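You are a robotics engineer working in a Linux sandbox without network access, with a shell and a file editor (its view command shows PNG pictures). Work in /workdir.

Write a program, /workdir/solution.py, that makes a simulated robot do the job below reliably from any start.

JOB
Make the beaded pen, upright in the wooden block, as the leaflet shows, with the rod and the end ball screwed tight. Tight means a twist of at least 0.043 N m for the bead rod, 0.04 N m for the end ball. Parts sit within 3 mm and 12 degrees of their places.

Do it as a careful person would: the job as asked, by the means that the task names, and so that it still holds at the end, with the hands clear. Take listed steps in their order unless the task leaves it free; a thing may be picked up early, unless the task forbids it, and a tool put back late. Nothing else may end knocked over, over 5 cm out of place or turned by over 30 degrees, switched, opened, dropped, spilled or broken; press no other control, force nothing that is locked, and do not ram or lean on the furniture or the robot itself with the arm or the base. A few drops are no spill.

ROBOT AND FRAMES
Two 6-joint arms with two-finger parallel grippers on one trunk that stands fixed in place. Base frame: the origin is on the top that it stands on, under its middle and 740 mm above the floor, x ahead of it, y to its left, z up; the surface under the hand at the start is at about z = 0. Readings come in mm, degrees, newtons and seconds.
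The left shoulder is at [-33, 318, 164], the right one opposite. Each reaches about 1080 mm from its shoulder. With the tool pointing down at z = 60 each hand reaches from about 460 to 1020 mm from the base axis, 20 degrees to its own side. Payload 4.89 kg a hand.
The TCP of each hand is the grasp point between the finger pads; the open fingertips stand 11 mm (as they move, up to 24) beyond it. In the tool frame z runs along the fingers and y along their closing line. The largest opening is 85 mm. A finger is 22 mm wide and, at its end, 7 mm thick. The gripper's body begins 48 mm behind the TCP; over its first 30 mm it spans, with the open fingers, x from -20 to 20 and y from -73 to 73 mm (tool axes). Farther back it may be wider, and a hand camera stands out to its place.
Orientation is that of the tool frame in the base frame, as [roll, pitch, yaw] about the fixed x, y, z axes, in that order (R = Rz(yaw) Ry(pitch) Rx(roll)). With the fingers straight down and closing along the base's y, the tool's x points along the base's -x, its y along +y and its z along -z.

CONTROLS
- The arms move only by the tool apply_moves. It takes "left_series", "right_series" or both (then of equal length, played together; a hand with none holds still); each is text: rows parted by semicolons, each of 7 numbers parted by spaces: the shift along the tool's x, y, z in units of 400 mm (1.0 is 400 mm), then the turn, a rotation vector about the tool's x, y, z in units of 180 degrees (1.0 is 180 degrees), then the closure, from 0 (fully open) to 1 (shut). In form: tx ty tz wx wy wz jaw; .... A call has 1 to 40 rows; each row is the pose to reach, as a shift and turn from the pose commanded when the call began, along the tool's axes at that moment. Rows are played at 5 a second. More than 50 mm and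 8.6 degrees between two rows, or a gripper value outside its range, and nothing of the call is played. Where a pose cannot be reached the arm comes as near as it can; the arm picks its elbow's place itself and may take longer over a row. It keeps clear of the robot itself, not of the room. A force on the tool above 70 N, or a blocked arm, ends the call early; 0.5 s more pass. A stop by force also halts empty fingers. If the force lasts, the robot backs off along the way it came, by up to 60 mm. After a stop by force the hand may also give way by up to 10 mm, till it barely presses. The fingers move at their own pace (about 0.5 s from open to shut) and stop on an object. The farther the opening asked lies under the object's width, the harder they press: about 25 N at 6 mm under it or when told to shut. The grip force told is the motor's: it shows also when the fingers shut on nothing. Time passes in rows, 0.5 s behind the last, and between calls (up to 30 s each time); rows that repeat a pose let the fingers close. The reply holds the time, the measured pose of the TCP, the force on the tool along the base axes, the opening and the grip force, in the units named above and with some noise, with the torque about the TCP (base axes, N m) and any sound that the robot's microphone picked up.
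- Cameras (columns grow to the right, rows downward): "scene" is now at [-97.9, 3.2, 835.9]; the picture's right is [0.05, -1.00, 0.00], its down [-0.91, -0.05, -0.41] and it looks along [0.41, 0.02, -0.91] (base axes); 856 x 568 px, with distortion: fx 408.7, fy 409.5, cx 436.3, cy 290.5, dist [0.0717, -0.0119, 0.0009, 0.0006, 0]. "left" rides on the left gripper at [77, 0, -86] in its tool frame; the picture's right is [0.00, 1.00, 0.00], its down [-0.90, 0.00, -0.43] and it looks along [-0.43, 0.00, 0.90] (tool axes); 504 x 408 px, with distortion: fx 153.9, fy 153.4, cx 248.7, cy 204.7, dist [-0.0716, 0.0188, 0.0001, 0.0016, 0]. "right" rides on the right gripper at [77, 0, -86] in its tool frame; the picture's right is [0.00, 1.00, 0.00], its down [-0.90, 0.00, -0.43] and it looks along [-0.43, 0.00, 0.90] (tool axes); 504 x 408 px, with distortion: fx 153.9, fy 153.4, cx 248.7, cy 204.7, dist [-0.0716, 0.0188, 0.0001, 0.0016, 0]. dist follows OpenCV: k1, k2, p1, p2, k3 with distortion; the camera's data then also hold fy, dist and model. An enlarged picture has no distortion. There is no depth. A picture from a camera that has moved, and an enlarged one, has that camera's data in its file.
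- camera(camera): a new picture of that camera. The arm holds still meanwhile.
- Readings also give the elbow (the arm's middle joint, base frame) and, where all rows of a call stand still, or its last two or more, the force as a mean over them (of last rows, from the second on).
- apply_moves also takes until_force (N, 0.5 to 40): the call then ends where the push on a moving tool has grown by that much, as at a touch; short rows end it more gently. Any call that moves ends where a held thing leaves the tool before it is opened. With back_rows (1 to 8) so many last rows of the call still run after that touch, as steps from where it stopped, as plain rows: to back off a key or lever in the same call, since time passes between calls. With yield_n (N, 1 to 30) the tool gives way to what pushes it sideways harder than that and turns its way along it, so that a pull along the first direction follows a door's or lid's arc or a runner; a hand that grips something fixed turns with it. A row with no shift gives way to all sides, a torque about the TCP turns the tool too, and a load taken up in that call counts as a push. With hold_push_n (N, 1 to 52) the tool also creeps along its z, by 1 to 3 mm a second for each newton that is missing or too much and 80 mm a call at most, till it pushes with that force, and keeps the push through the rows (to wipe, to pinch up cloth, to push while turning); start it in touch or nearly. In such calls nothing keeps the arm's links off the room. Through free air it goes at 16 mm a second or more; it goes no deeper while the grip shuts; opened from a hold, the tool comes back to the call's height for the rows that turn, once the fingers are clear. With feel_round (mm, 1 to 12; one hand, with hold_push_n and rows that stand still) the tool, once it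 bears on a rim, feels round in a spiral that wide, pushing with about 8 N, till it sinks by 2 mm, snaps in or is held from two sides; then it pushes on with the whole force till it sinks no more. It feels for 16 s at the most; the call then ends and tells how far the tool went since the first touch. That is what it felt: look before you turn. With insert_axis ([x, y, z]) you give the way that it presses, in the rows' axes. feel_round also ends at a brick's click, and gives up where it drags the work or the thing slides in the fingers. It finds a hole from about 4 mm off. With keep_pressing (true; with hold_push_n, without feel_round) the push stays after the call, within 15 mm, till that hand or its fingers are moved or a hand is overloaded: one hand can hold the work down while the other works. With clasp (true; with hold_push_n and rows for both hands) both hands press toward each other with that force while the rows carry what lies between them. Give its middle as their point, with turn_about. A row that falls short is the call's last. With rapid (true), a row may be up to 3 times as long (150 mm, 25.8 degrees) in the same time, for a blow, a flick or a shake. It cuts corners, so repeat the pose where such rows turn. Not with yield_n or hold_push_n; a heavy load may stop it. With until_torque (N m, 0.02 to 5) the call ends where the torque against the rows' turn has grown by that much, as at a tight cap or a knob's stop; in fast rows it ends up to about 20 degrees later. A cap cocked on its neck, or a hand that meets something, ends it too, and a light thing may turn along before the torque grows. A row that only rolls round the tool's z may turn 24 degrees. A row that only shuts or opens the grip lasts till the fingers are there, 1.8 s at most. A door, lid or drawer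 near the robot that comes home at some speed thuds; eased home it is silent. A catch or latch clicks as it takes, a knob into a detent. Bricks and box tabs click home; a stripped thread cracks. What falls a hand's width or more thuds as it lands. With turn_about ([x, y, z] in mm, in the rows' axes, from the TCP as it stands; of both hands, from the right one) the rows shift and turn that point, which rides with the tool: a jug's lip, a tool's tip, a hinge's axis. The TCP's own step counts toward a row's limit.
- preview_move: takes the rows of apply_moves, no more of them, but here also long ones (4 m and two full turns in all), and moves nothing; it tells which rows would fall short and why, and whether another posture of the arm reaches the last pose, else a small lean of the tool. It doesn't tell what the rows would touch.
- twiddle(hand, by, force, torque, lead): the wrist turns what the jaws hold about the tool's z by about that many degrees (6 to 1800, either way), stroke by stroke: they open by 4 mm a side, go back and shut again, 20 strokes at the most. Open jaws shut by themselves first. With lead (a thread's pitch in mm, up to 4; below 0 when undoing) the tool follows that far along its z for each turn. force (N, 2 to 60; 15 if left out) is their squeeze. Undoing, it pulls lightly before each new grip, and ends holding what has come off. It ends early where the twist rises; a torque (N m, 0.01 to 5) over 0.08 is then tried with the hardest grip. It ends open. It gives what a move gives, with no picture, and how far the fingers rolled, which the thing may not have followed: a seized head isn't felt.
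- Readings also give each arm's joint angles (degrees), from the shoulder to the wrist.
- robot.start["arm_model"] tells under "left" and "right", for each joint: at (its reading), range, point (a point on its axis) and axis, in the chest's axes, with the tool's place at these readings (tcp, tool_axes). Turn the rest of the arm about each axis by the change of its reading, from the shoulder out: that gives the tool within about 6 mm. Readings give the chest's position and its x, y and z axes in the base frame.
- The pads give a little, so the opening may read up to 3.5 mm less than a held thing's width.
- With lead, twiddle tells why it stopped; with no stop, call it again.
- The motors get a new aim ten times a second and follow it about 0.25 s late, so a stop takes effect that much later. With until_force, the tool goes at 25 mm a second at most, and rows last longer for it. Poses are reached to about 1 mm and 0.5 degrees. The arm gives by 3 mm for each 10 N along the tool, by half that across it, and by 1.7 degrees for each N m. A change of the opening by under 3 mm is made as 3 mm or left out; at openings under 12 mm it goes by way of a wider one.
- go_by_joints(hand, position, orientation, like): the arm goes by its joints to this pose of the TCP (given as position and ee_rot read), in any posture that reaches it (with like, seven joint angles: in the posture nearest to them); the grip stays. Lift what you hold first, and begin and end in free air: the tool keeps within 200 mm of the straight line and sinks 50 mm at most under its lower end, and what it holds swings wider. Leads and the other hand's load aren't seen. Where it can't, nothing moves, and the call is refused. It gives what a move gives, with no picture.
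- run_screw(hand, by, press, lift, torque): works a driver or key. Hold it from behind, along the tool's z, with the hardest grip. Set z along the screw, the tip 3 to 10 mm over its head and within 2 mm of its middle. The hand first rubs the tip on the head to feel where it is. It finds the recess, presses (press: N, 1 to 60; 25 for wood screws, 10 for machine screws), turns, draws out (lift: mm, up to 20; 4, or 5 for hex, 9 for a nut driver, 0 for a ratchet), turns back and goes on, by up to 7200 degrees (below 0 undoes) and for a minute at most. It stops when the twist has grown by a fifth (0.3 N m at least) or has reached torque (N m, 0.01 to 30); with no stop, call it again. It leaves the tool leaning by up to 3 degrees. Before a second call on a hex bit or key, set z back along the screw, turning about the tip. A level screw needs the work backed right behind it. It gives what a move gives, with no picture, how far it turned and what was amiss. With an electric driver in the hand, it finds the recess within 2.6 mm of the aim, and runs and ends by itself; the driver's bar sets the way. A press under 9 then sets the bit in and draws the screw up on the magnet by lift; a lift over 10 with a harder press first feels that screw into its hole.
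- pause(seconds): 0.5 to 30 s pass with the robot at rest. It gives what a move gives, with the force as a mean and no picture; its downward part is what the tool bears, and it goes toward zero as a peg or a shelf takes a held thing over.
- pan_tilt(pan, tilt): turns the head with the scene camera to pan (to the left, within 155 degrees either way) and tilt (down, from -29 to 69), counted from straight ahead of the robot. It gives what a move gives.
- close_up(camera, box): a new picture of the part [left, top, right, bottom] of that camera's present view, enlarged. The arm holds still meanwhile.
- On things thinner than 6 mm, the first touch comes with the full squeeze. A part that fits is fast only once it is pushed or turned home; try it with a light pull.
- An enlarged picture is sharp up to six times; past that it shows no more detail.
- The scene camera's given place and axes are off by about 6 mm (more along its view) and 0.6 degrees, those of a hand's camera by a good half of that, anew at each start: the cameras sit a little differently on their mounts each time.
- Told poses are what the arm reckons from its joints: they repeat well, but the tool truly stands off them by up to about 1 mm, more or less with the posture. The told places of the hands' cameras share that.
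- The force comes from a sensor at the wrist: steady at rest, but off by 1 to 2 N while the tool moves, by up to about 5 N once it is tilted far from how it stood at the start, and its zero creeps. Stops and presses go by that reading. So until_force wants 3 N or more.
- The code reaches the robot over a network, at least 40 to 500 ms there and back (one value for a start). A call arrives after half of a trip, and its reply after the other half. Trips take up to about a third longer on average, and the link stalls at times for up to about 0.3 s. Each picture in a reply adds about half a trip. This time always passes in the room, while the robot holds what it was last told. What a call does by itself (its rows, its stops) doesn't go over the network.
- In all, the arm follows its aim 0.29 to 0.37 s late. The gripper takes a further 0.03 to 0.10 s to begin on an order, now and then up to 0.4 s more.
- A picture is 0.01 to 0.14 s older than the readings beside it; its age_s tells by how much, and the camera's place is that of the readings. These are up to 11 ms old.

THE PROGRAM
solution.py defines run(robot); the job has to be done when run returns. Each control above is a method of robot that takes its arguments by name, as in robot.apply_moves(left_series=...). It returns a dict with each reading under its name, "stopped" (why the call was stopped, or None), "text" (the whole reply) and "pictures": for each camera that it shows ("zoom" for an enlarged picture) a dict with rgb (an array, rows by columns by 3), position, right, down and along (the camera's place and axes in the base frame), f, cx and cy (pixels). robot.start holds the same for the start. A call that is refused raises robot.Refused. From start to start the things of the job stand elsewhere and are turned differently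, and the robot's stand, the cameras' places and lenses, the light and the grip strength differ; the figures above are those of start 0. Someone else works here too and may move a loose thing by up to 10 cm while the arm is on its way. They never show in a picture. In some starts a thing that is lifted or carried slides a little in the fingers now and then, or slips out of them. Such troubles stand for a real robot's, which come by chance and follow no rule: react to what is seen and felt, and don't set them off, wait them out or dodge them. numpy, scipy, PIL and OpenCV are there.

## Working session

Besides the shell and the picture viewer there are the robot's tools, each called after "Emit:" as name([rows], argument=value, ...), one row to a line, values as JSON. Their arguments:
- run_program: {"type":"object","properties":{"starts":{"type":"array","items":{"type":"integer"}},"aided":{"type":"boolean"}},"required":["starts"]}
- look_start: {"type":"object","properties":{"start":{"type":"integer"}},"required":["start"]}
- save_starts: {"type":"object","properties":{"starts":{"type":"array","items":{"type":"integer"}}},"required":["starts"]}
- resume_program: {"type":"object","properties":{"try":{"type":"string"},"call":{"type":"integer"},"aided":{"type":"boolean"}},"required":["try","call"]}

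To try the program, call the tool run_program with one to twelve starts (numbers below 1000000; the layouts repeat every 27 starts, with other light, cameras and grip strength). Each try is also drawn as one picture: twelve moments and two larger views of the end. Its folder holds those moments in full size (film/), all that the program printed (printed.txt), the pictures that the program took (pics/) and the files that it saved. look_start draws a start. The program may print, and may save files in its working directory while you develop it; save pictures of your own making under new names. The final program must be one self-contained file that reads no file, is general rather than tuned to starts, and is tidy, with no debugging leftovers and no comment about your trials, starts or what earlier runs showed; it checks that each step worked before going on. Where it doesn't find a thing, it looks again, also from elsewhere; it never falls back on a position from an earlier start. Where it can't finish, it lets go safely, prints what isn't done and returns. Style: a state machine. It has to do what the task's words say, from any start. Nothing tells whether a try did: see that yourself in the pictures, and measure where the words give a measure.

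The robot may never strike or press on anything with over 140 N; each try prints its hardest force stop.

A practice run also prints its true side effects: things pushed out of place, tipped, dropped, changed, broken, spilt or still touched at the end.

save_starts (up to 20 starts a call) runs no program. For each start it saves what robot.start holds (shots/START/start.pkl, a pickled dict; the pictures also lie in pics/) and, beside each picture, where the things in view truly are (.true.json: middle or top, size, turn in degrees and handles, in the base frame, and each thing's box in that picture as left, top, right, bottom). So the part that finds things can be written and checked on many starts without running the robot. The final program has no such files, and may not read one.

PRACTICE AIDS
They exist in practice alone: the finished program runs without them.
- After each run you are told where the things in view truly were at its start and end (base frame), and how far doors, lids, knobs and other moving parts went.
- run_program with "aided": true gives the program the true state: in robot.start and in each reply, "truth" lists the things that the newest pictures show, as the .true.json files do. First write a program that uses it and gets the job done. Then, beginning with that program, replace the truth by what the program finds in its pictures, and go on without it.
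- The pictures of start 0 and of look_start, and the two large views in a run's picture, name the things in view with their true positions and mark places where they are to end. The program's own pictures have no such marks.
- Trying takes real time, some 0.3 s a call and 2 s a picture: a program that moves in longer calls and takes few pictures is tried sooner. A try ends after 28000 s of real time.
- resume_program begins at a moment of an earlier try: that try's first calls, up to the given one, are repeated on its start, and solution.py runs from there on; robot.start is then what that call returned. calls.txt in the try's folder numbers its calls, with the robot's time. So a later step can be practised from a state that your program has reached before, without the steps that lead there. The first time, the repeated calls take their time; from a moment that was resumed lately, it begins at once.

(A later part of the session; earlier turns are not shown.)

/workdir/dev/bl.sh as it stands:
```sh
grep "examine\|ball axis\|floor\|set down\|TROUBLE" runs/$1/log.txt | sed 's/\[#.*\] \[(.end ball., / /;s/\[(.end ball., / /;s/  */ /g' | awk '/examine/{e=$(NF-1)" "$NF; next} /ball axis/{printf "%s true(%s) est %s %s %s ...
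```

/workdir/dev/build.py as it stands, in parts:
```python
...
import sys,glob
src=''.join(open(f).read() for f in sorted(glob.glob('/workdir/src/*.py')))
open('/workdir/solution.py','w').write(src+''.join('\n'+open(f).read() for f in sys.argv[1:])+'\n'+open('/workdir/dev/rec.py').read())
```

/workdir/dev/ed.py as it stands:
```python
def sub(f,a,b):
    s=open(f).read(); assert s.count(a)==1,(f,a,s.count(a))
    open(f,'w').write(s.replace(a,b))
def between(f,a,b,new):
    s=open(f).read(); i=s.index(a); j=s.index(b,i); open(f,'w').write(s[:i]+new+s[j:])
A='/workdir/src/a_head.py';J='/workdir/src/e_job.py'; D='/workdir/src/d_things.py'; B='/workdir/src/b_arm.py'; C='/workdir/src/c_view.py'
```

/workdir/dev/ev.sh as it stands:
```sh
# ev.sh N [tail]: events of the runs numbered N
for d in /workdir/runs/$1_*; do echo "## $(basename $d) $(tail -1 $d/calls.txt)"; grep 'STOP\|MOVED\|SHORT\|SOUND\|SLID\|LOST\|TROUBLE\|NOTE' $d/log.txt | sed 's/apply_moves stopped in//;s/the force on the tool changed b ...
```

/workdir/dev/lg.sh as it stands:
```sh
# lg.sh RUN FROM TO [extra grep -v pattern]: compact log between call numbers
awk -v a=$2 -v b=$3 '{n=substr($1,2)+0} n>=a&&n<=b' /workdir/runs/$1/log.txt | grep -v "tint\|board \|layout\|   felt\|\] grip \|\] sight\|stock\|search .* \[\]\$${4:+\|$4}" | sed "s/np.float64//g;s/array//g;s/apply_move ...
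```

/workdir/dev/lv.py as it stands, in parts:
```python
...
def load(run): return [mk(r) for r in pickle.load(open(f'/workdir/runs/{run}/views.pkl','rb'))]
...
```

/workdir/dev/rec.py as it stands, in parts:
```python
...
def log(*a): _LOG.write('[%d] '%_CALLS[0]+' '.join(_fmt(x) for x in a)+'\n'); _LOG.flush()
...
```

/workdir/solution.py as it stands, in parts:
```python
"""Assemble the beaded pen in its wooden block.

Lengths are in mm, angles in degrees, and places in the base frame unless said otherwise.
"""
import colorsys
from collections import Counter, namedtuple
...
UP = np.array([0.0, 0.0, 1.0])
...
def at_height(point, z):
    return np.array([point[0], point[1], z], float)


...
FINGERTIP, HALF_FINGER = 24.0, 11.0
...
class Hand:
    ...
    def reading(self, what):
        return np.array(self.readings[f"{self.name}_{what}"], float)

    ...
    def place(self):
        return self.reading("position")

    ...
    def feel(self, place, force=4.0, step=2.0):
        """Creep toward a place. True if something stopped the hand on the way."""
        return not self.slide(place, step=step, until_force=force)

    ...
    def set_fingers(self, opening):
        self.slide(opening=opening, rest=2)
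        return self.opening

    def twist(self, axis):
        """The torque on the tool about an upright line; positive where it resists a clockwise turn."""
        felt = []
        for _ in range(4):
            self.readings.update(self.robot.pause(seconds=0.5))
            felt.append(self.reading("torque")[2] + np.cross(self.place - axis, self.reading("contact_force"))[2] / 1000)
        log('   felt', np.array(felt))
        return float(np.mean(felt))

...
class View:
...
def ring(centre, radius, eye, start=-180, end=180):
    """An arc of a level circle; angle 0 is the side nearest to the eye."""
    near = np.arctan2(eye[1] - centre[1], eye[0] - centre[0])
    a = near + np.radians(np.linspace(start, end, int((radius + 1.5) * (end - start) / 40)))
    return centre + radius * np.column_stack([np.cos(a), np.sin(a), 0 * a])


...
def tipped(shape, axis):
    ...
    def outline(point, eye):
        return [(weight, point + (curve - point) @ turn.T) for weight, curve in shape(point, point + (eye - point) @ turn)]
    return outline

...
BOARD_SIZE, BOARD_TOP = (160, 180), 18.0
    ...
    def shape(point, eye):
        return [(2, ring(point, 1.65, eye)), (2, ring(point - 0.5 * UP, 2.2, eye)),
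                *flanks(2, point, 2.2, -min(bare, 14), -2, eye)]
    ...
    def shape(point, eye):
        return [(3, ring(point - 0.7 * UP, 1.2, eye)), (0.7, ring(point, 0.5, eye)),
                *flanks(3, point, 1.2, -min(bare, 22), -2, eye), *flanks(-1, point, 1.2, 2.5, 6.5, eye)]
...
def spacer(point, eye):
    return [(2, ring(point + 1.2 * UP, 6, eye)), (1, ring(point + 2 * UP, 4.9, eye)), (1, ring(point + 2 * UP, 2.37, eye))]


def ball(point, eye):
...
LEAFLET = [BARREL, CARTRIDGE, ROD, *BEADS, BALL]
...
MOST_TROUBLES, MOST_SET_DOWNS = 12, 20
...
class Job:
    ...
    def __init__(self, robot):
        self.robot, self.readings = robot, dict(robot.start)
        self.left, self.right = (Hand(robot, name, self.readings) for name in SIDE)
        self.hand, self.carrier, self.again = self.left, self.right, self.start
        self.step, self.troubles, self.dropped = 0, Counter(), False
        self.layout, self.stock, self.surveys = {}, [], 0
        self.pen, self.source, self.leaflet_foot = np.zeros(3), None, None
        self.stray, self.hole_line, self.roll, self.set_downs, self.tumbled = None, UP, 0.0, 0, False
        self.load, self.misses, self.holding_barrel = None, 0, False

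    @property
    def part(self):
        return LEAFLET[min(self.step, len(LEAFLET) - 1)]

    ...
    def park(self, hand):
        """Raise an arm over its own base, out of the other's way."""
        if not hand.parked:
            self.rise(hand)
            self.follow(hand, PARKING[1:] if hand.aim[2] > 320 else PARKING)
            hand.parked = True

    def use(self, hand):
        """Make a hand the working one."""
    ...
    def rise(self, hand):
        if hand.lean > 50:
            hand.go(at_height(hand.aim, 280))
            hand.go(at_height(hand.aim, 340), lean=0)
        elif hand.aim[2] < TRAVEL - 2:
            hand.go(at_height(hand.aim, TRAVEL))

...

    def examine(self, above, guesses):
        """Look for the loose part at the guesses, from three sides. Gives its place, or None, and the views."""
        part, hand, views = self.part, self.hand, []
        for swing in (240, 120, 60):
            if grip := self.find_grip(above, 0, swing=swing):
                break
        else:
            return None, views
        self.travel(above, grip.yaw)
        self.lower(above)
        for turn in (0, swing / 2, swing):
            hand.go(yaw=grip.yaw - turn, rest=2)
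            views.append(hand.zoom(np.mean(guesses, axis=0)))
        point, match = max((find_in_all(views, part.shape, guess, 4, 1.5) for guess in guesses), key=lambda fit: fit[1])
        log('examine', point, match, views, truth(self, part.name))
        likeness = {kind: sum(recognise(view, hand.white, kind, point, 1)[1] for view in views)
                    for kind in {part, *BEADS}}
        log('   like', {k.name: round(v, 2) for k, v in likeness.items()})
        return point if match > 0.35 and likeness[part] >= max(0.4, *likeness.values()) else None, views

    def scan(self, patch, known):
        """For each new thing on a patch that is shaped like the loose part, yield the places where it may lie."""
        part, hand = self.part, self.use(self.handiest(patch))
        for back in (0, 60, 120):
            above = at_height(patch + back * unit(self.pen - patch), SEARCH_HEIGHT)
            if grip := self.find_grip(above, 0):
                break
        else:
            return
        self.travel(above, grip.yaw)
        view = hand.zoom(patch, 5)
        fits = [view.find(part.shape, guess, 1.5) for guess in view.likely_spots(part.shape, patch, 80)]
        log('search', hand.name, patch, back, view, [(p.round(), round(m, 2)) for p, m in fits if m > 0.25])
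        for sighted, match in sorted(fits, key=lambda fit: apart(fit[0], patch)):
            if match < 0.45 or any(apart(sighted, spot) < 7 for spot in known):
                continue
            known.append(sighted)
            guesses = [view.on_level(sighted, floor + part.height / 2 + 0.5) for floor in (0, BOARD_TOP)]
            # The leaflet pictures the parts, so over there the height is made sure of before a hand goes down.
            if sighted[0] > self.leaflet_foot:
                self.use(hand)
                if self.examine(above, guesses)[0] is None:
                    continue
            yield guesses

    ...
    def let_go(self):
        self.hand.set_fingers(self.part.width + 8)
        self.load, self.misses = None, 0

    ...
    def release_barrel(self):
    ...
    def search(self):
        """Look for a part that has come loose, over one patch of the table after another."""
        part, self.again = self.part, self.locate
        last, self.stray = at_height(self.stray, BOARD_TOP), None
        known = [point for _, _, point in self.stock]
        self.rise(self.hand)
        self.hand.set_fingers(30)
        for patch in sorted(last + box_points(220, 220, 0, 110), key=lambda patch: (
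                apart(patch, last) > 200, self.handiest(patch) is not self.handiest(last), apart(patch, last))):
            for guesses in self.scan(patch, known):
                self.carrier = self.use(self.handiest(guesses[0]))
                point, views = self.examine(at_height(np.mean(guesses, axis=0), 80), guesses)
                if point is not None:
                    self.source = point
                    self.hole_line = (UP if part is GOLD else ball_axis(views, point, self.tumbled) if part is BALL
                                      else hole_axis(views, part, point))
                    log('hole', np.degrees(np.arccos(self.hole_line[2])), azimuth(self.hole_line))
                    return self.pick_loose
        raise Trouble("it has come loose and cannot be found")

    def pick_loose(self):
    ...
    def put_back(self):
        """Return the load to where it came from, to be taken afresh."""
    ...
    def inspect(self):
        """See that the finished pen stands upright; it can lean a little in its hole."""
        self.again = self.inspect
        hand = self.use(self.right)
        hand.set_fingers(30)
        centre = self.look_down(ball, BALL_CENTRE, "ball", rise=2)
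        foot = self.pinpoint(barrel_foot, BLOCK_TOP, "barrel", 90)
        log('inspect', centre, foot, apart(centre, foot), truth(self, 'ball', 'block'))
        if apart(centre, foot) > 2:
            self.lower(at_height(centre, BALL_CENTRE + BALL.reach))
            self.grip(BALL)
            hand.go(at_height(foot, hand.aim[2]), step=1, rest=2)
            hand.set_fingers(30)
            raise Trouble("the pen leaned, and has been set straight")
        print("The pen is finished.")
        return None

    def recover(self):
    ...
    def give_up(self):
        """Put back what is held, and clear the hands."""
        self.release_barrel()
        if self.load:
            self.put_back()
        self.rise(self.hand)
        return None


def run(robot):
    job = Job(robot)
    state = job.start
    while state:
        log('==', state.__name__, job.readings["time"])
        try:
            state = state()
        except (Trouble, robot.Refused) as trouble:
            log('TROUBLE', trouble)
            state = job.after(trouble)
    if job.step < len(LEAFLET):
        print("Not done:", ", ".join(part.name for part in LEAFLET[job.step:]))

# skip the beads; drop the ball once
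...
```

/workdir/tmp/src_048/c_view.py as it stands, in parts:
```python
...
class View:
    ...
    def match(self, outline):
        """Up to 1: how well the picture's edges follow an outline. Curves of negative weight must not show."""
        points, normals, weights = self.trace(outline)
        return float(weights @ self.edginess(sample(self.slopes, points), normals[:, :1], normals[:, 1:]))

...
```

```bash
cd /workdir && sh dev/bl.sh 051_start16 | head -12; sh dev/lg.sh 051_start16 280 620 "like\|sink\|pull\|gauge\|line\|==\|pinpoint\|gripped" | head -50; sh dev/ev.sh 051 | sed -n '/start16/,/start18/p' | head -40
```

```text
  [266] TROUBLE dropped
  [275] TROUBLE it is not where it should be
[317] true(67.0, 101)]) est 104.0 1.3 False | roll 0  [385] TROUBLE it does not go on
 | down 0 [169.0, 170.0, 89)]
[422] true(-133.0, 123)]) est 128.0 2.4 True | roll 128.0 | down 45 [176.0, -225.0, 78)]
  [455] TROUBLE the right hand did not arrive (it fell short)
  [464] TROUBLE it is not where it should be
  [917] TROUBLE the right hand did not arrive (it fell short)
  [925] TROUBLE it is not where it should be
  [1168] TROUBLE the right hand did not arrive (stopped in row 14 (right hand): the force on the tool changed by as much as was asked; the commanded p
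  [1177] TROUBLE it is not where it should be
  [1620] TROUBLE it has come loose and cannot be found
[307] search right [126.56 145.15 18. ] 60 #56 [(([142., 180., 18.]), (0.71)), (([148., 217., 18.]), (0.47)), (([ 76., 121., 18.]), (0.39)), (([126., 150., 18.]), (0.33)), (([204., 109., 18.]), (0.33)
[317] examine [140.38 179.3 24.13] 0.682 [#57, #58, #59] [('end ball', [141, 180, 24], 67, 101)]
[317] ball axis 104.0 1.3 False
[317] hole 0 0
[322] STOP row 14 (right hand): touch [140.4, 179.2, 41.9] [0.4, 0.6, 1.4]
[322] floor [ 0.02 -0.1 -0.1 ] 0 0
[332] hold 235 73.0 [-3, -3, -2, -1, -1, 6, 10, 7, 3, -1000, -1000, -1000, -1000, -1000, -1000, -1000]
[343] SLID end ball [-0.7 -0.23 18.3 93. ] [ 0.02 -0.64 18.2 88. ] at [127.7 -57.6 235.2]
[353] STOP row 10 (right hand): touch [127.7, -57.2, 194.8] [0.4, 0.2, 1.6]
[354] turned 99.9 177.1 [-0.8 0.5 3.6] [('bead rod', [128, -57, 124], -80, 0), ('end ball', [126, -58, 177], -100, 89)]
[363] NOTE miss 1 [('end ball', [127, -58, 202], -92, 89)]
[375] STOP row 9 (right hand): touch [128, -57.4, 194.7] [0.6, 0.4, 2]
[376] turned 99.5 177.3 [-0.7 0.4 3.4] [('bead rod', [128, -57, 124], -80, 0), ('end ball', [127, -58, 177], -96, 89)]
[385] NOTE miss 0 [('end ball', [127, -58, 202], -95, 89)]
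[385] TROUBLE it does not go on
[402] [('end ball', [291, 42, 362], -11, 89)]
[407] STOP row 13 (right hand): touch [168.5, 169.1, 41.9] [0.3, 0.8, 1.4]
[407] set down [-0.28 0.02 -0.1 ] 0 [('end ball', [169, 170, 24], 122, 89)]
[411] MOVED end ball [141. 180. 24.] [171. 172. 23.] -133.0 123
[413] search right [168.56 168.61 18. ] 0 #68 [(([229., 195., 18.]), (0.66)), (([148., 218., 18.]), (0.54)), (([169., 172., 18.]), (0.51)), (([248., 214., 18.]), (0.39)), (([212., 100., 18.]), (0.37))
[422] examine [170.37 171.08 23.46] 0.646 [#69, #70, #71] [('end ball', [171, 172, 23], -133, 123)]
[422] ball axis 128.0 2.4 True
[422] hole 128.0 50.8
[428] STOP row 13 (right hand): touch [173.6, 175.7, 41.8] [0.5, 0.4, 1]
[428] floor [-0.25 0.36 -0.2 ] 128.0 5.5
[438] SLID end ball [ -4.66 0.76 18.61 123. ] [-4.21 0.09 19.3 87. ] at [ 182.3 -140.2 234.1]
[439] SLID end ball [-4.21 0.09 19.3 87. ] [-5.05 -0.18 18.69 78. ] at [ 183.9 -218.3 233.8]
[442] STOP row 12 (right hand): touch [183.6, -217.6, 42.8] [1, 0.5, 1.2]
[442] set down [0.72 0.6 0.05] 45 [('end ball', [176, -225, 26], -130, 78)]
[446] MOVED end ball [171. 172. 23.] [ 177. -224. 24.] -138.0 74
[448] search right [ 175.93 -224.71 18. ] 0 #72 [(([ 156., -191., 18.]), (0.88)), (([ 212., -202., 18.]), (0.86)), (([ 205., -258., 18.]), (0.67)), (([ 135., -299., 18.]), (0.61)), (([ 145., -247., 18
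[455] SHORT as far as the arm can: row 12 (row 12: the arm would meet the robot's body; short by 0.0 mm and 6.0 degrees)
[455] TROUBLE the right hand did not arrive (it fell short)
[459] [('end ball', [177, -224, 24], -138, 74)]
[464] pick end ball [128.75 144.73 31.8 ] [ 2.2 -0.42 0. ] 0.255 #76
[464] TROUBLE it is not where it should be
[467] [('end ball', [177, -224, 24], -138, 74)]
[496] search right [126.56 145.15 18. ] 60 #78 [(([147., 219., 18.]), (0.46)), (([ 77., 121., 18.]), (0.39)), (([191., 109., 18.]), (0.34)), (([128., 151., 18.]), (0.34)), (([ 87., 154., 18.]), (0.26)
[505] examine [147.12 215.82 23.09] 0.334 [#79, #80, #81] [('end ball', [177, -224, 24], -138, 74)]
[509] search right [126.56 35.15 18. ] 0 #82 [(([192., -16., 18.]), (0.38)), (([46., 14., 18.]), (0.35)), (([ 47., -17., 18.]), (0.33)), (([78., 5., 18.]), (0.34)), (([186., -31., 18.]), (0.34)), (([6
[512] search right [ 16.56 145.15 18. ] 60 #83 [(([ 76., 121., 18.]), (0.42))]
[515] search right [126.56 255.15 18. ] 0 #84 [(([148., 217., 18.]), (0.49)), (([122., 266., 18.]), (0.37)), (([155., 262., 18.]), (0.27)), (([139., 271., 18.]), (0.26)), (([129., 274., 18.]), (0.25))
[518] search right [236.56 145.15 18. ] 0 #85 [(([225., 199., 18.]), (0.71)), (([243., 216., 18.]), (0.38)), (([220., 223., 18.]), (0.37)), (([184., 109., 18.]), (0.37)), (([207., 102., 18.]), (0.36))
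[527] examine [229.07 201.27 25.92] 0.176 [#86, #87, #88] [('end ball', [177, -224, 24], -138, 74)]
[532] search right [16.56 35.15 18. ] 60 #89 [(([-48., -30., 18.]), (0.54)), (([ 21., -30., 18.]), (0.52)), (([ 39., -28., 18.]), (0.39)), (([ 50., -16., 18.]), (0.42)), (([49., 37., 18.]), (0.41)), (
[535] search right [236.56 35.15 18. ] 0 #90 [(([196., -17., 18.]), (0.39)), (([190., -32., 18.]), (0.4)), (([183., 116., 18.]), (0.35)), (([240., 68., 18.]), (0.34)), (([178., -31., 18.]), (0.33)), (
[613] search right [236.56 255.15 18. ] 0 #91 [(([226., 190., 18.]), (0.67)), (([243., 207., 18.]), (0.37)), (([219., 214., 18.]), (0.38)), (([287., 222., 18.]), (0.3)), (([213., 192., 18.]), (0.29)),
## 051_start16 1918 2550.0 s close_up
[75]   MOVED short pen barrel [229. 191.  54.] [128. -57.  46.] -77.0 0
[100] NOTE miss 1 [('brass in', [129.0, -59.0, 134.0], -164.0, 0)]
[262] NOTE forced drop end ball
[264]   SOUND heard: thud
[266] TROUBLE dropped
[267] LOST end ball 0 [('end ball', [141.0, 180.0, 24.0], 67.0, 101)]
[269]   MOVED end ball [127. 151.  32.] [141. 180.  24.] 67.0 101
[275] TROUBLE it is not where it should be
[343]   SLID end ball [-0.7  -0.23 18.3  93.  ] [ 0.02 -0.64 18.2  88.  ] at [127.7 -57.6 235.2]
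[363] NOTE miss 1 [('end ball', [127.0, -58.0, 202.0], -92.0, 89)]
[385] NOTE miss 0 [('end ball', [127.0, -58.0, 202.0], -95.0, 89)]
[385] TROUBLE it does not go on
[411]   MOVED end ball [141. 180.  24.] [171. 172.  23.] -133.0 123
[438]   SLID end ball [ -4.66   0.76  18.61 123.  ] [-4.21  0.09 19.3  87.  ] at [ 182.3 -140.2  234.1]
[439]   SLID end ball [-4.21  0.09 19.3  87.  ] [-5.05 -0.18 18.69 78.  ] at [ 183.9 -218.3  233.8]
[446]   MOVED end ball [171. 172.  23.] [ 177. -224.   24.] -138.0 74
[455]   SHORT as far as the arm can: row 12 (row 12: the arm would meet the robot's body; short by 0.0 mm and 6.0 degrees)
[455] TROUBLE the right hand did not arrive (it fell short)
[464] TROUBLE it is not where it should be
[917]   SHORT as far as the arm can: row 11 (row 11: the arm would meet the robot's body; short by 21.0 mm and 0.0 degrees)
[917] TROUBLE the right hand did not arrive (it fell short)
[925] TROUBLE it is not where it should be
[1177] TROUBLE it is not where it should be
[1620] TROUBLE it has come loose and cannot be found
[1628] TROUBLE it is not where it should be
[1918] TROUBLE it is not where it should be
## 051_start18 401 946.3 s close_up
```

```bash
cd /workdir && sh dev/lg.sh 051_start16 1120 1170 "like" | cut -c1-170 | tail -12; sh dev/lg.sh 051_start16 1860 1918 "like" | cut -c1-170 | tail -12; grep "STOP" runs/051_start16/log.txt | awk '{n=substr($1,2)+0} n>460' | sed 's/the force on the tool changed by as much as was asked; the/touch/' | cut -c1-150
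```

```text
[1120] examine [350.57 150.29 23.81] 0.273 [#174, #175, #176] [('end ball', [177, -224, 24], -138, 74)]
[1131] examine [362.36 154.03 30.53] 0.314 [#177, #178, #179] [('end ball', [177, -224, 24], -138, 74)]
[1141] examine [401.36 133.58 28.81] 0.253 [#180, #181, #182] [('end ball', [177, -224, 24], -138, 74)]
[1151] examine [400.66 124.64 33.95] 0.33 [#183, #184, #185] [('end ball', [177, -224, 24], -138, 74)]
[1161] examine [403.77 106.61 4.51] 0.353 [#186, #187, #188] [('end ball', [177, -224, 24], -138, 74)]
[1167] STOP row 17 (right hand): touch [404.3, 105.5, 164.7] [-0.3, 0, 0.2]
[1168] STOP row 14 (right hand): touch [404.7, 104.9, 131.6] [-0.7, 0.2, -0.1]
[1168] TROUBLE the right hand did not arrive (stopped in row 14 (right hand): touch commanded pose now lies on the row's line, as far along as the tool got)
[1168] == recover 1725.0
[1892] search right [346.56 35.15 18. ] 0 #294 [(([401., 2., 18.]), (0.51)), (([428., -21., 18.]), (0.34)), (([393., 78., 18.]), (0.51)), (([411., 88., 18.]), (0.42)), ((
[1901] examine [399.27 -0.76 28.85] 0.436 [#295, #296, #297] [('end ball', [177, -224, 24], -138, 74)]
[1907] STOP row 31 (right hand): touch [402.2, 2.3, 98.1] [-0.1, 0.2, -0.1]
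[1908] STOP row 5 (right hand): touch [401.3, 2, 92.6] [-0.1, 0.4, 0.3]
[1908] TROUBLE the right hand did not arrive (stopped in row 5 (right hand): touch commanded pose now lies on the row's line, as far along as the tool got)
[1908] == recover 2528.1
[1913] [('end ball', [177, -224, 24], -138, 74)]
[1913] == locate 2538.5
[1915] == pick 2543.6
[1918] pick end ball [123.64 150.92 31.8 ] [-2.92 5.77 0. ] 0.274 #300
[1918] TROUBLE it is not where it should be
[1918] == give_up 2549.9
[703]   STOP apply_moves stopped in row 34 (right hand): touch [342.5, 69.1, 83.2] [0.2, 0.3, 0.3]
[736]   STOP apply_moves stopped in row 32 (right hand): touch [362.7, -5.0, 93.8] [0.1, 0.6, -0.1]
[1113]   STOP apply_moves stopped in row 33 (right hand): touch [349.2, 150.3, 86.2] [-0.1, 0.0, 0.1]
[1167]   STOP apply_moves stopped in row 17 (right hand): touch [404.3, 105.5, 164.7] [-0.3, 0.0, 0.2]
[1168]   STOP apply_moves stopped in row 14 (right hand): touch [404.7, 104.9, 131.6] [-0.7, 0.2, -0.1]
[1907]   STOP apply_moves stopped in row 31 (right hand): touch [402.2, 2.3, 98.1] [-0.1, 0.2, -0.1]
[1908]   STOP apply_moves stopped in row 5 (right hand): touch  [401.3, 2.0, 92.6] [-0.1, 0.4, 0.3]
```

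```bash
cd /workdir && cat > tmp/t14.py <<'E'
import glob,re,pickle,numpy as np
T=[];F=[]
for d in sorted(glob.glob('/workdir/runs/0[345]*')):
    try: L=[l for l in open(d+'/log.txt') if '] examine [' in l]
    except: continue
    if not L: continue
    R=pickle.load(open(d+'/views.pkl','rb'))
    for l in L:
        m=re.match(r"\[\d+\] examine \[(.*?)\] (\S+) \[#(\d+)",l)
        if not m or R[int(m[3])]['place'][2]<200: continue
        p=np.array(m[1].split(),float); tr=[np.array(x.split(','),float) for x in re.findall(r"', \[(.*?)\]",l)]
        true=any(np.linalg.norm(t[:2]-p[:2])<6 for t in tr)
        (T if true else F).append((float(m[2]),round(p[2],1),d[-11:]))
print(len(T),sorted(T)); print(len(F),sorted(F)[::-1][:14])
E
python3 tmp/t14.py
```

```text
54 [(0.515, np.float64(8.2), '/040_start2'), (0.529, np.float64(10.0), '/041_start7'), (0.539, np.float64(5.6), '041_start11'), (0.54, np.float64(7.9), '/041_start7'), (0.541, np.float64(6.0), '041_start11'), (0.542, np.float64(3.6), '041_start11'), (0.542, np.float64(4.9), '/040_start3'), (0.542, np.float64(5.9), '/040_start3'), (0.542, np.float64(6.0), '041_start11'), (0.543, np.float64(6.1), '041_start11'), (0.544, np.float64(5.2), '/040_start3'), (0.545, np.float64(5.6), '041_start11'), (0.546, np.float64(2.4), '041_start11'), (0.549, np.float64(6.4), '/040_start3'), (0.551, np.float64(4.9), '/040_start3'), (0.551, np.float64(5.3), '/040_start3'), (0.551, np.float64(5.8), '/040_start3'), (0.552, np.float64(4.5), '/040_start3'), (0.552, np.float64(7.4), '/041_start7'), (0.557, np.float64(4.6), '/040_start3'), (0.557, np.float64(7.8), '/041_start7'), (0.586, np.float64(8.6), '041_start17'), (0.635, np.float64(27.0), '/040_start2'), (0.635, np.float64(27.6), '/040_start2'), (0.637, np.float64(27.1), '/040_start2'),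 (0.638, np.float64(10.5), '/040_start2'), (0.648, np.float64(28.0), '/040_start2'), (0.653, np.float64(26.5), '/040_start2'), (0.654, np.float64(27.5), '/040_start2'), (0.659, np.float64(8.1), '041_start17'), (0.659, np.float64(27.2), '/040_start2'), (0.671, np.float64(28.0), '/040_start2'), (0.673, np.float64(26.6), '/040_start2'), (0.673, np.float64(28.2), '/040_start2'), (0.674, np.float64(27.8), '/040_start2'), (0.681, np.float64(4.8), '/041_start7'), (0.683, np.float64(29.0), '/040_start2'), (0.707, np.float64(26.4), '/040_start2'), (0.708, np.float64(6.6), '/040_start0'), (0.714, np.float64(0.6), '/041_start7'), (0.72, np.float64(25.6), '/040_start2'), (0.721, np.float64(25.5), '/040_start2'), (0.729, np.float64(24.7), '/040_start2'), (0.741, np.float64(25.6), '/040_start0'), (0.75, np.float64(24.4), '/040_start3'), (0.778, np.float64(33.8), '040_start13'), (0.786, np.float64(26.3), '/040_start2'), (0.826, np.float64(25.0), '/040_start3'), (0.884, np.float64(21.9), '/040_start3'), (0.885, np.float64(32.7), '/040_start0'), (0.898, np.float64(24.8), '/040_start2'), (0.899, np.float64(24.8), '/040_start0'), (0.902, np.float64(24.1), '/040_start2'), (0.912, np.float64(25.6), '/040_start0')]
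141 [(0.664, np.float64(31.4), '/040_start2'), (0.643, np.float64(24.5), '/040_start3'), (0.606, np.float64(31.2), '040_start13'), (0.591, np.float64(18.2), '/040_start0'), (0.59, np.float64(38.7), '041_start11'), (0.587, np.float64(27.2), '041_start17'), (0.543, np.float64(26.9), '051_start16'), (0.511, np.float64(26.8), '051_start16'), (0.5, np.float64(27.6), '051_start16'), (0.494, np.float64(26.3), '051_start16'), (0.482, np.float64(28.2), '046_start10'), (0.474, np.float64(27.4), '051_start16'), (0.462, np.float64(21.7), '051_start16'), (0.439, np.float64(18.0), '041_start11')]
```

```bash
cd /workdir && cat > tmp/e1.py <<'E'
exec(open('/workdir/dev/ed.py').read())
sub(J,'''    def examine(self, above, guesses):''','''    def examine(self, above, guesses, least_match):''')
sub(J,'''        return point if match > 0.35 and likeness''','''        return point if match > least_match and likeness''')
sub(J,'''self.examine(above, guesses)[0] is None''','''self.examine(above, guesses, 0.48)[0] is None''')
sub(J,'''self.examine(at_height(np.mean(guesses, axis=0), 80), guesses)''','''self.examine(at_height(np.mean(guesses, axis=0), 80), guesses, 0.35)''')
sub(J,'''        last, self.stray = at_height(self.stray, BOARD_TOP), None
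        known = [point for _, _, point in self.stock]
''','''        last, known = at_height(self.stray, BOARD_TOP), [point for _, _, point in self.stock]
''')
sub(J,'''                    return self.pick_loose
        raise''','''                    return self.pick_loose
            self.stray = None
        raise''')
E
python3 tmp/e1.py; cat > dev/final.py <<'E'
# final.py -> tidy solution.py (no log lines)
import glob,re,ast,sys
src=''.join(open(f).read() for f in sorted(glob.glob('/workdir/src/*.py')))
lines=[l for l in src.split('\n') if not re.match(r'\s*log\(',l)]
out='\n'.join(lines); out=re.sub(r'\n{4,}','\n\n\n',out).rstrip()+'\n'
ast.parse(out); assert 'log(' not in out.replace('np.log(','') and 'truth' not in out
open(sys.argv[1] if len(sys.argv)>1 else '/workdir/solution.py','w').write(out)
for i,l in enumerate(out.split('\n'),1):
    if len(l)>120 or l!=l.rstrip(): print('long/space',i,len(l),l.strip()[:70])
# unused names
t=ast.parse(out); loads={n.id for n in ast.walk(t) if isinstance(n,ast.Name) and isinstance(n.ctx,ast.Load)}
attrs={n.attr for n in ast.walk(t) if isinstance(n,ast.Attribute) and isinstance(n.ctx,ast.Load)}
for n in ast.walk(t):
    if isinstance(n,(ast.FunctionDef,ast.ClassDef)) and n.name not in loads|attrs and not n.name.startswith('__') and n.name!='run': print('unused def',n.name)
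    if isinstance(n,ast.Attribute) and isinstance(n.ctx,ast.Store) and n.attr not in attrs: print('unused attr',n.attr,n.lineno)
    if isinstance(n,ast.FunctionDef):
        ld={m.id for m in ast.walk(n) if isinstance(m,ast.Name) and isinstance(m.ctx,ast.Load)}
        for m in ast.walk(n):
            if isinstance(m,ast.Name) and isinstance(m.ctx,ast.Store) and m.id not in ld and m.id!='_': print('unused local',n.name,m.id)
        for a in n.args.args:
            if a.arg not in ld and a.arg!='self': print('unused arg',n.name,a.arg)
for n in t.body:
    if isinstance(n,ast.Assign):
        for m in ast.walk(n):
            if isinstance(m,ast.Name) and isinstance(m.ctx,ast.Store) and m.id not in loads: print('unused global',m.id)
    if isinstance(n,(ast.Import,ast.ImportFrom)):
        for a in n.names:
            if (a.asname or a.name) not in loads: print('unused import',a.name)
print(out.count('\n'),'lines')
E
python3 dev/final.py tmp/final.py
```

```text
long/space 256 121 felt.append(self.reading("torque")[2] + np.cross(self.place - axis, se
long/space 446 123 return [(weight, point + (curve - point) @ turn.T) for weight, curve i
long/space 573 123 return [(2, ring(point + 1.2 * UP, 6, eye)), (1, ring(point + 2 * UP, 
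1455 lines
```

```bash
cd /workdir && cat > tmp/e1.py <<'E'
exec(open('/workdir/dev/ed.py').read())
sub(B,'''            felt.append(self.reading("torque")[2] + np.cross(self.place - axis, self.reading("contact_force"))[2] / 1000)
''','''            torque = self.reading("torque") + np.cross(self.place - axis, self.reading("contact_force")) / 1000
            felt.append(torque[2])
''')
sub(C,'''        return [(weight, point + (curve - point) @ turn.T) for weight, curve in shape(point, point + (eye - point) @ turn)]
''','''        upright = shape(point, point + (eye - point) @ turn)
        return [(weight, point + (curve - point) @ turn.T) for weight, curve in upright]
''')
sub(D,'''    return [(2, ring(point + 1.2 * UP, 6, eye)), (1, ring(point + 2 * UP, 4.9, eye)), (1, ring(point + 2 * UP, 2.37, eye))]
''','''    return [(2, ring(point + 1.2 * UP, 6, eye)), (1, ring(point + 2 * UP, 4.9, eye)),
            (1, ring(point + 2 * UP, 2.37, eye))]
''')
sub(J,'''        """Put back what is held, and clear the hands."""
        self.release_barrel()
        if self.load:
            self.put_back()
        self.rise(self.hand)
''','''        """Put back what is held, or failing that lay it down where the hand is, and clear the hands."""
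        self.release_barrel()
        hand = self.use(self.carrier)
        if self.load and self.troubles[self.step] == MOST_TROUBLES + 1:
            self.put_back()
        elif self.load:
            hand.feel(at_height(hand.aim, FINGERTIP), 4, 4)
            self.let_go()
        hand.set_fingers(30)
        self.park(hand)
''')
sub(J,'''        print("The pen is finished.")
        return None
''','''        self.park(hand)
        self.finished = True
        return None
''')
sub(J,'''    if job.step < len(LEAFLET):
        print("Not done:", ", ".join(part.name for part in LEAFLET[job.step:]))
''','''    if job.finished:
        print("The pen is finished.")
    else:
        print("Not done:", ", ".join(part.name for part in LEAFLET[job.step:]) or "making sure that the pen is upright")
''')
sub(J,'''        self.hand, self.carrier, self.again = self.left, self.right, self.start
        self.step, self.troubles, self.dropped = 0, Counter(), False
        self.layout, self.stock, self.surveys = {}, [], 0
        self.pen, self.source, self.leaflet_foot = np.zeros(3), None, None
        self.stray, self.hole_line, self.roll, self.set_downs, self.tumbled = None, UP, 0.0, 0, False
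        self.load, self.misses, self.holding_barrel = None, 0, False
''','''        # The step of the leaflet, and the state to take up again after a trouble.
        self.step, self.finished, self.again, self.troubles = 0, False, self.start, Counter()
        # The hand that is moving, and the one that fetches the part.
        self.hand, self.carrier, self.holding_barrel = self.left, self.right, False
        self.load, self.misses, self.dropped = None, 0, False
        # What has been seen: the block and boards, the beads on their pegs, the pen's axis, the next part's place.
        self.layout, self.stock, self.surveys = {}, [], 0
        self.pen, self.source, self.leaflet_foot = np.zeros(3), None, None
        # For a part that has come loose: where it was last, how it lies, and how far it has to be rolled.
        self.stray, self.hole_line, self.roll, self.set_downs, self.tumbled = None, UP, 0.0, 0, False
''')
sub(A,'''"""Assemble the beaded pen in its wooden block.

''','''"""Assemble the beaded pen in its wooden block.

A state machine takes the parts in the leaflet's order: it finds each with a hand camera, sets it on by sight and
touch, and checks that it is there. The right hand screws the rod and the ball tight while the left holds the barrel.
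''')
E
python3 tmp/e1.py; python3 dev/final.py; cp solution.py tmp/final_1.py; cp -r src tmp/src_052; sed -n '/^    def give_up/,$p' solution.py; sed -n 1,20p solution.py
```

```text
1472 lines
    def give_up(self):
        """Put back what is held, or failing that lay it down where the hand is, and clear the hands."""
        self.release_barrel()
        hand = self.use(self.carrier)
        if self.load and self.troubles[self.step] == MOST_TROUBLES + 1:
            self.put_back()
        elif self.load:
            hand.feel(at_height(hand.aim, FINGERTIP), 4, 4)
            self.let_go()
        hand.set_fingers(30)
        self.park(hand)
        return None


def run(robot):
    job = Job(robot)
    state = job.start
    while state:
        try:
            state = state()
        except (Trouble, robot.Refused) as trouble:
            state = job.after(trouble)
    if job.finished:
        print("The pen is finished.")
    else:
        print("Not done:", ", ".join(part.name for part in LEAFLET[job.step:]) or "making sure that the pen is upright")
"""Assemble the beaded pen in its wooden block.

A state machine takes the parts in the leaflet's order: it finds each with a hand camera, sets it on by sight and
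touch, and checks that it is there. The right hand screws the rod and the ball tight while the left holds the barrel.
Lengths are in mm, angles in degrees, and places in the base frame unless said otherwise.
"""
import colorsys
from collections import Counter, namedtuple
from itertools import product

import cv2
import numpy as np
from scipy.ndimage import maximum_filter
from scipy.optimize import least_squares, minimize
from scipy.spatial.transform import Rotation

UP = np.array([0.0, 0.0, 1.0])


class Trouble(Exception):
```

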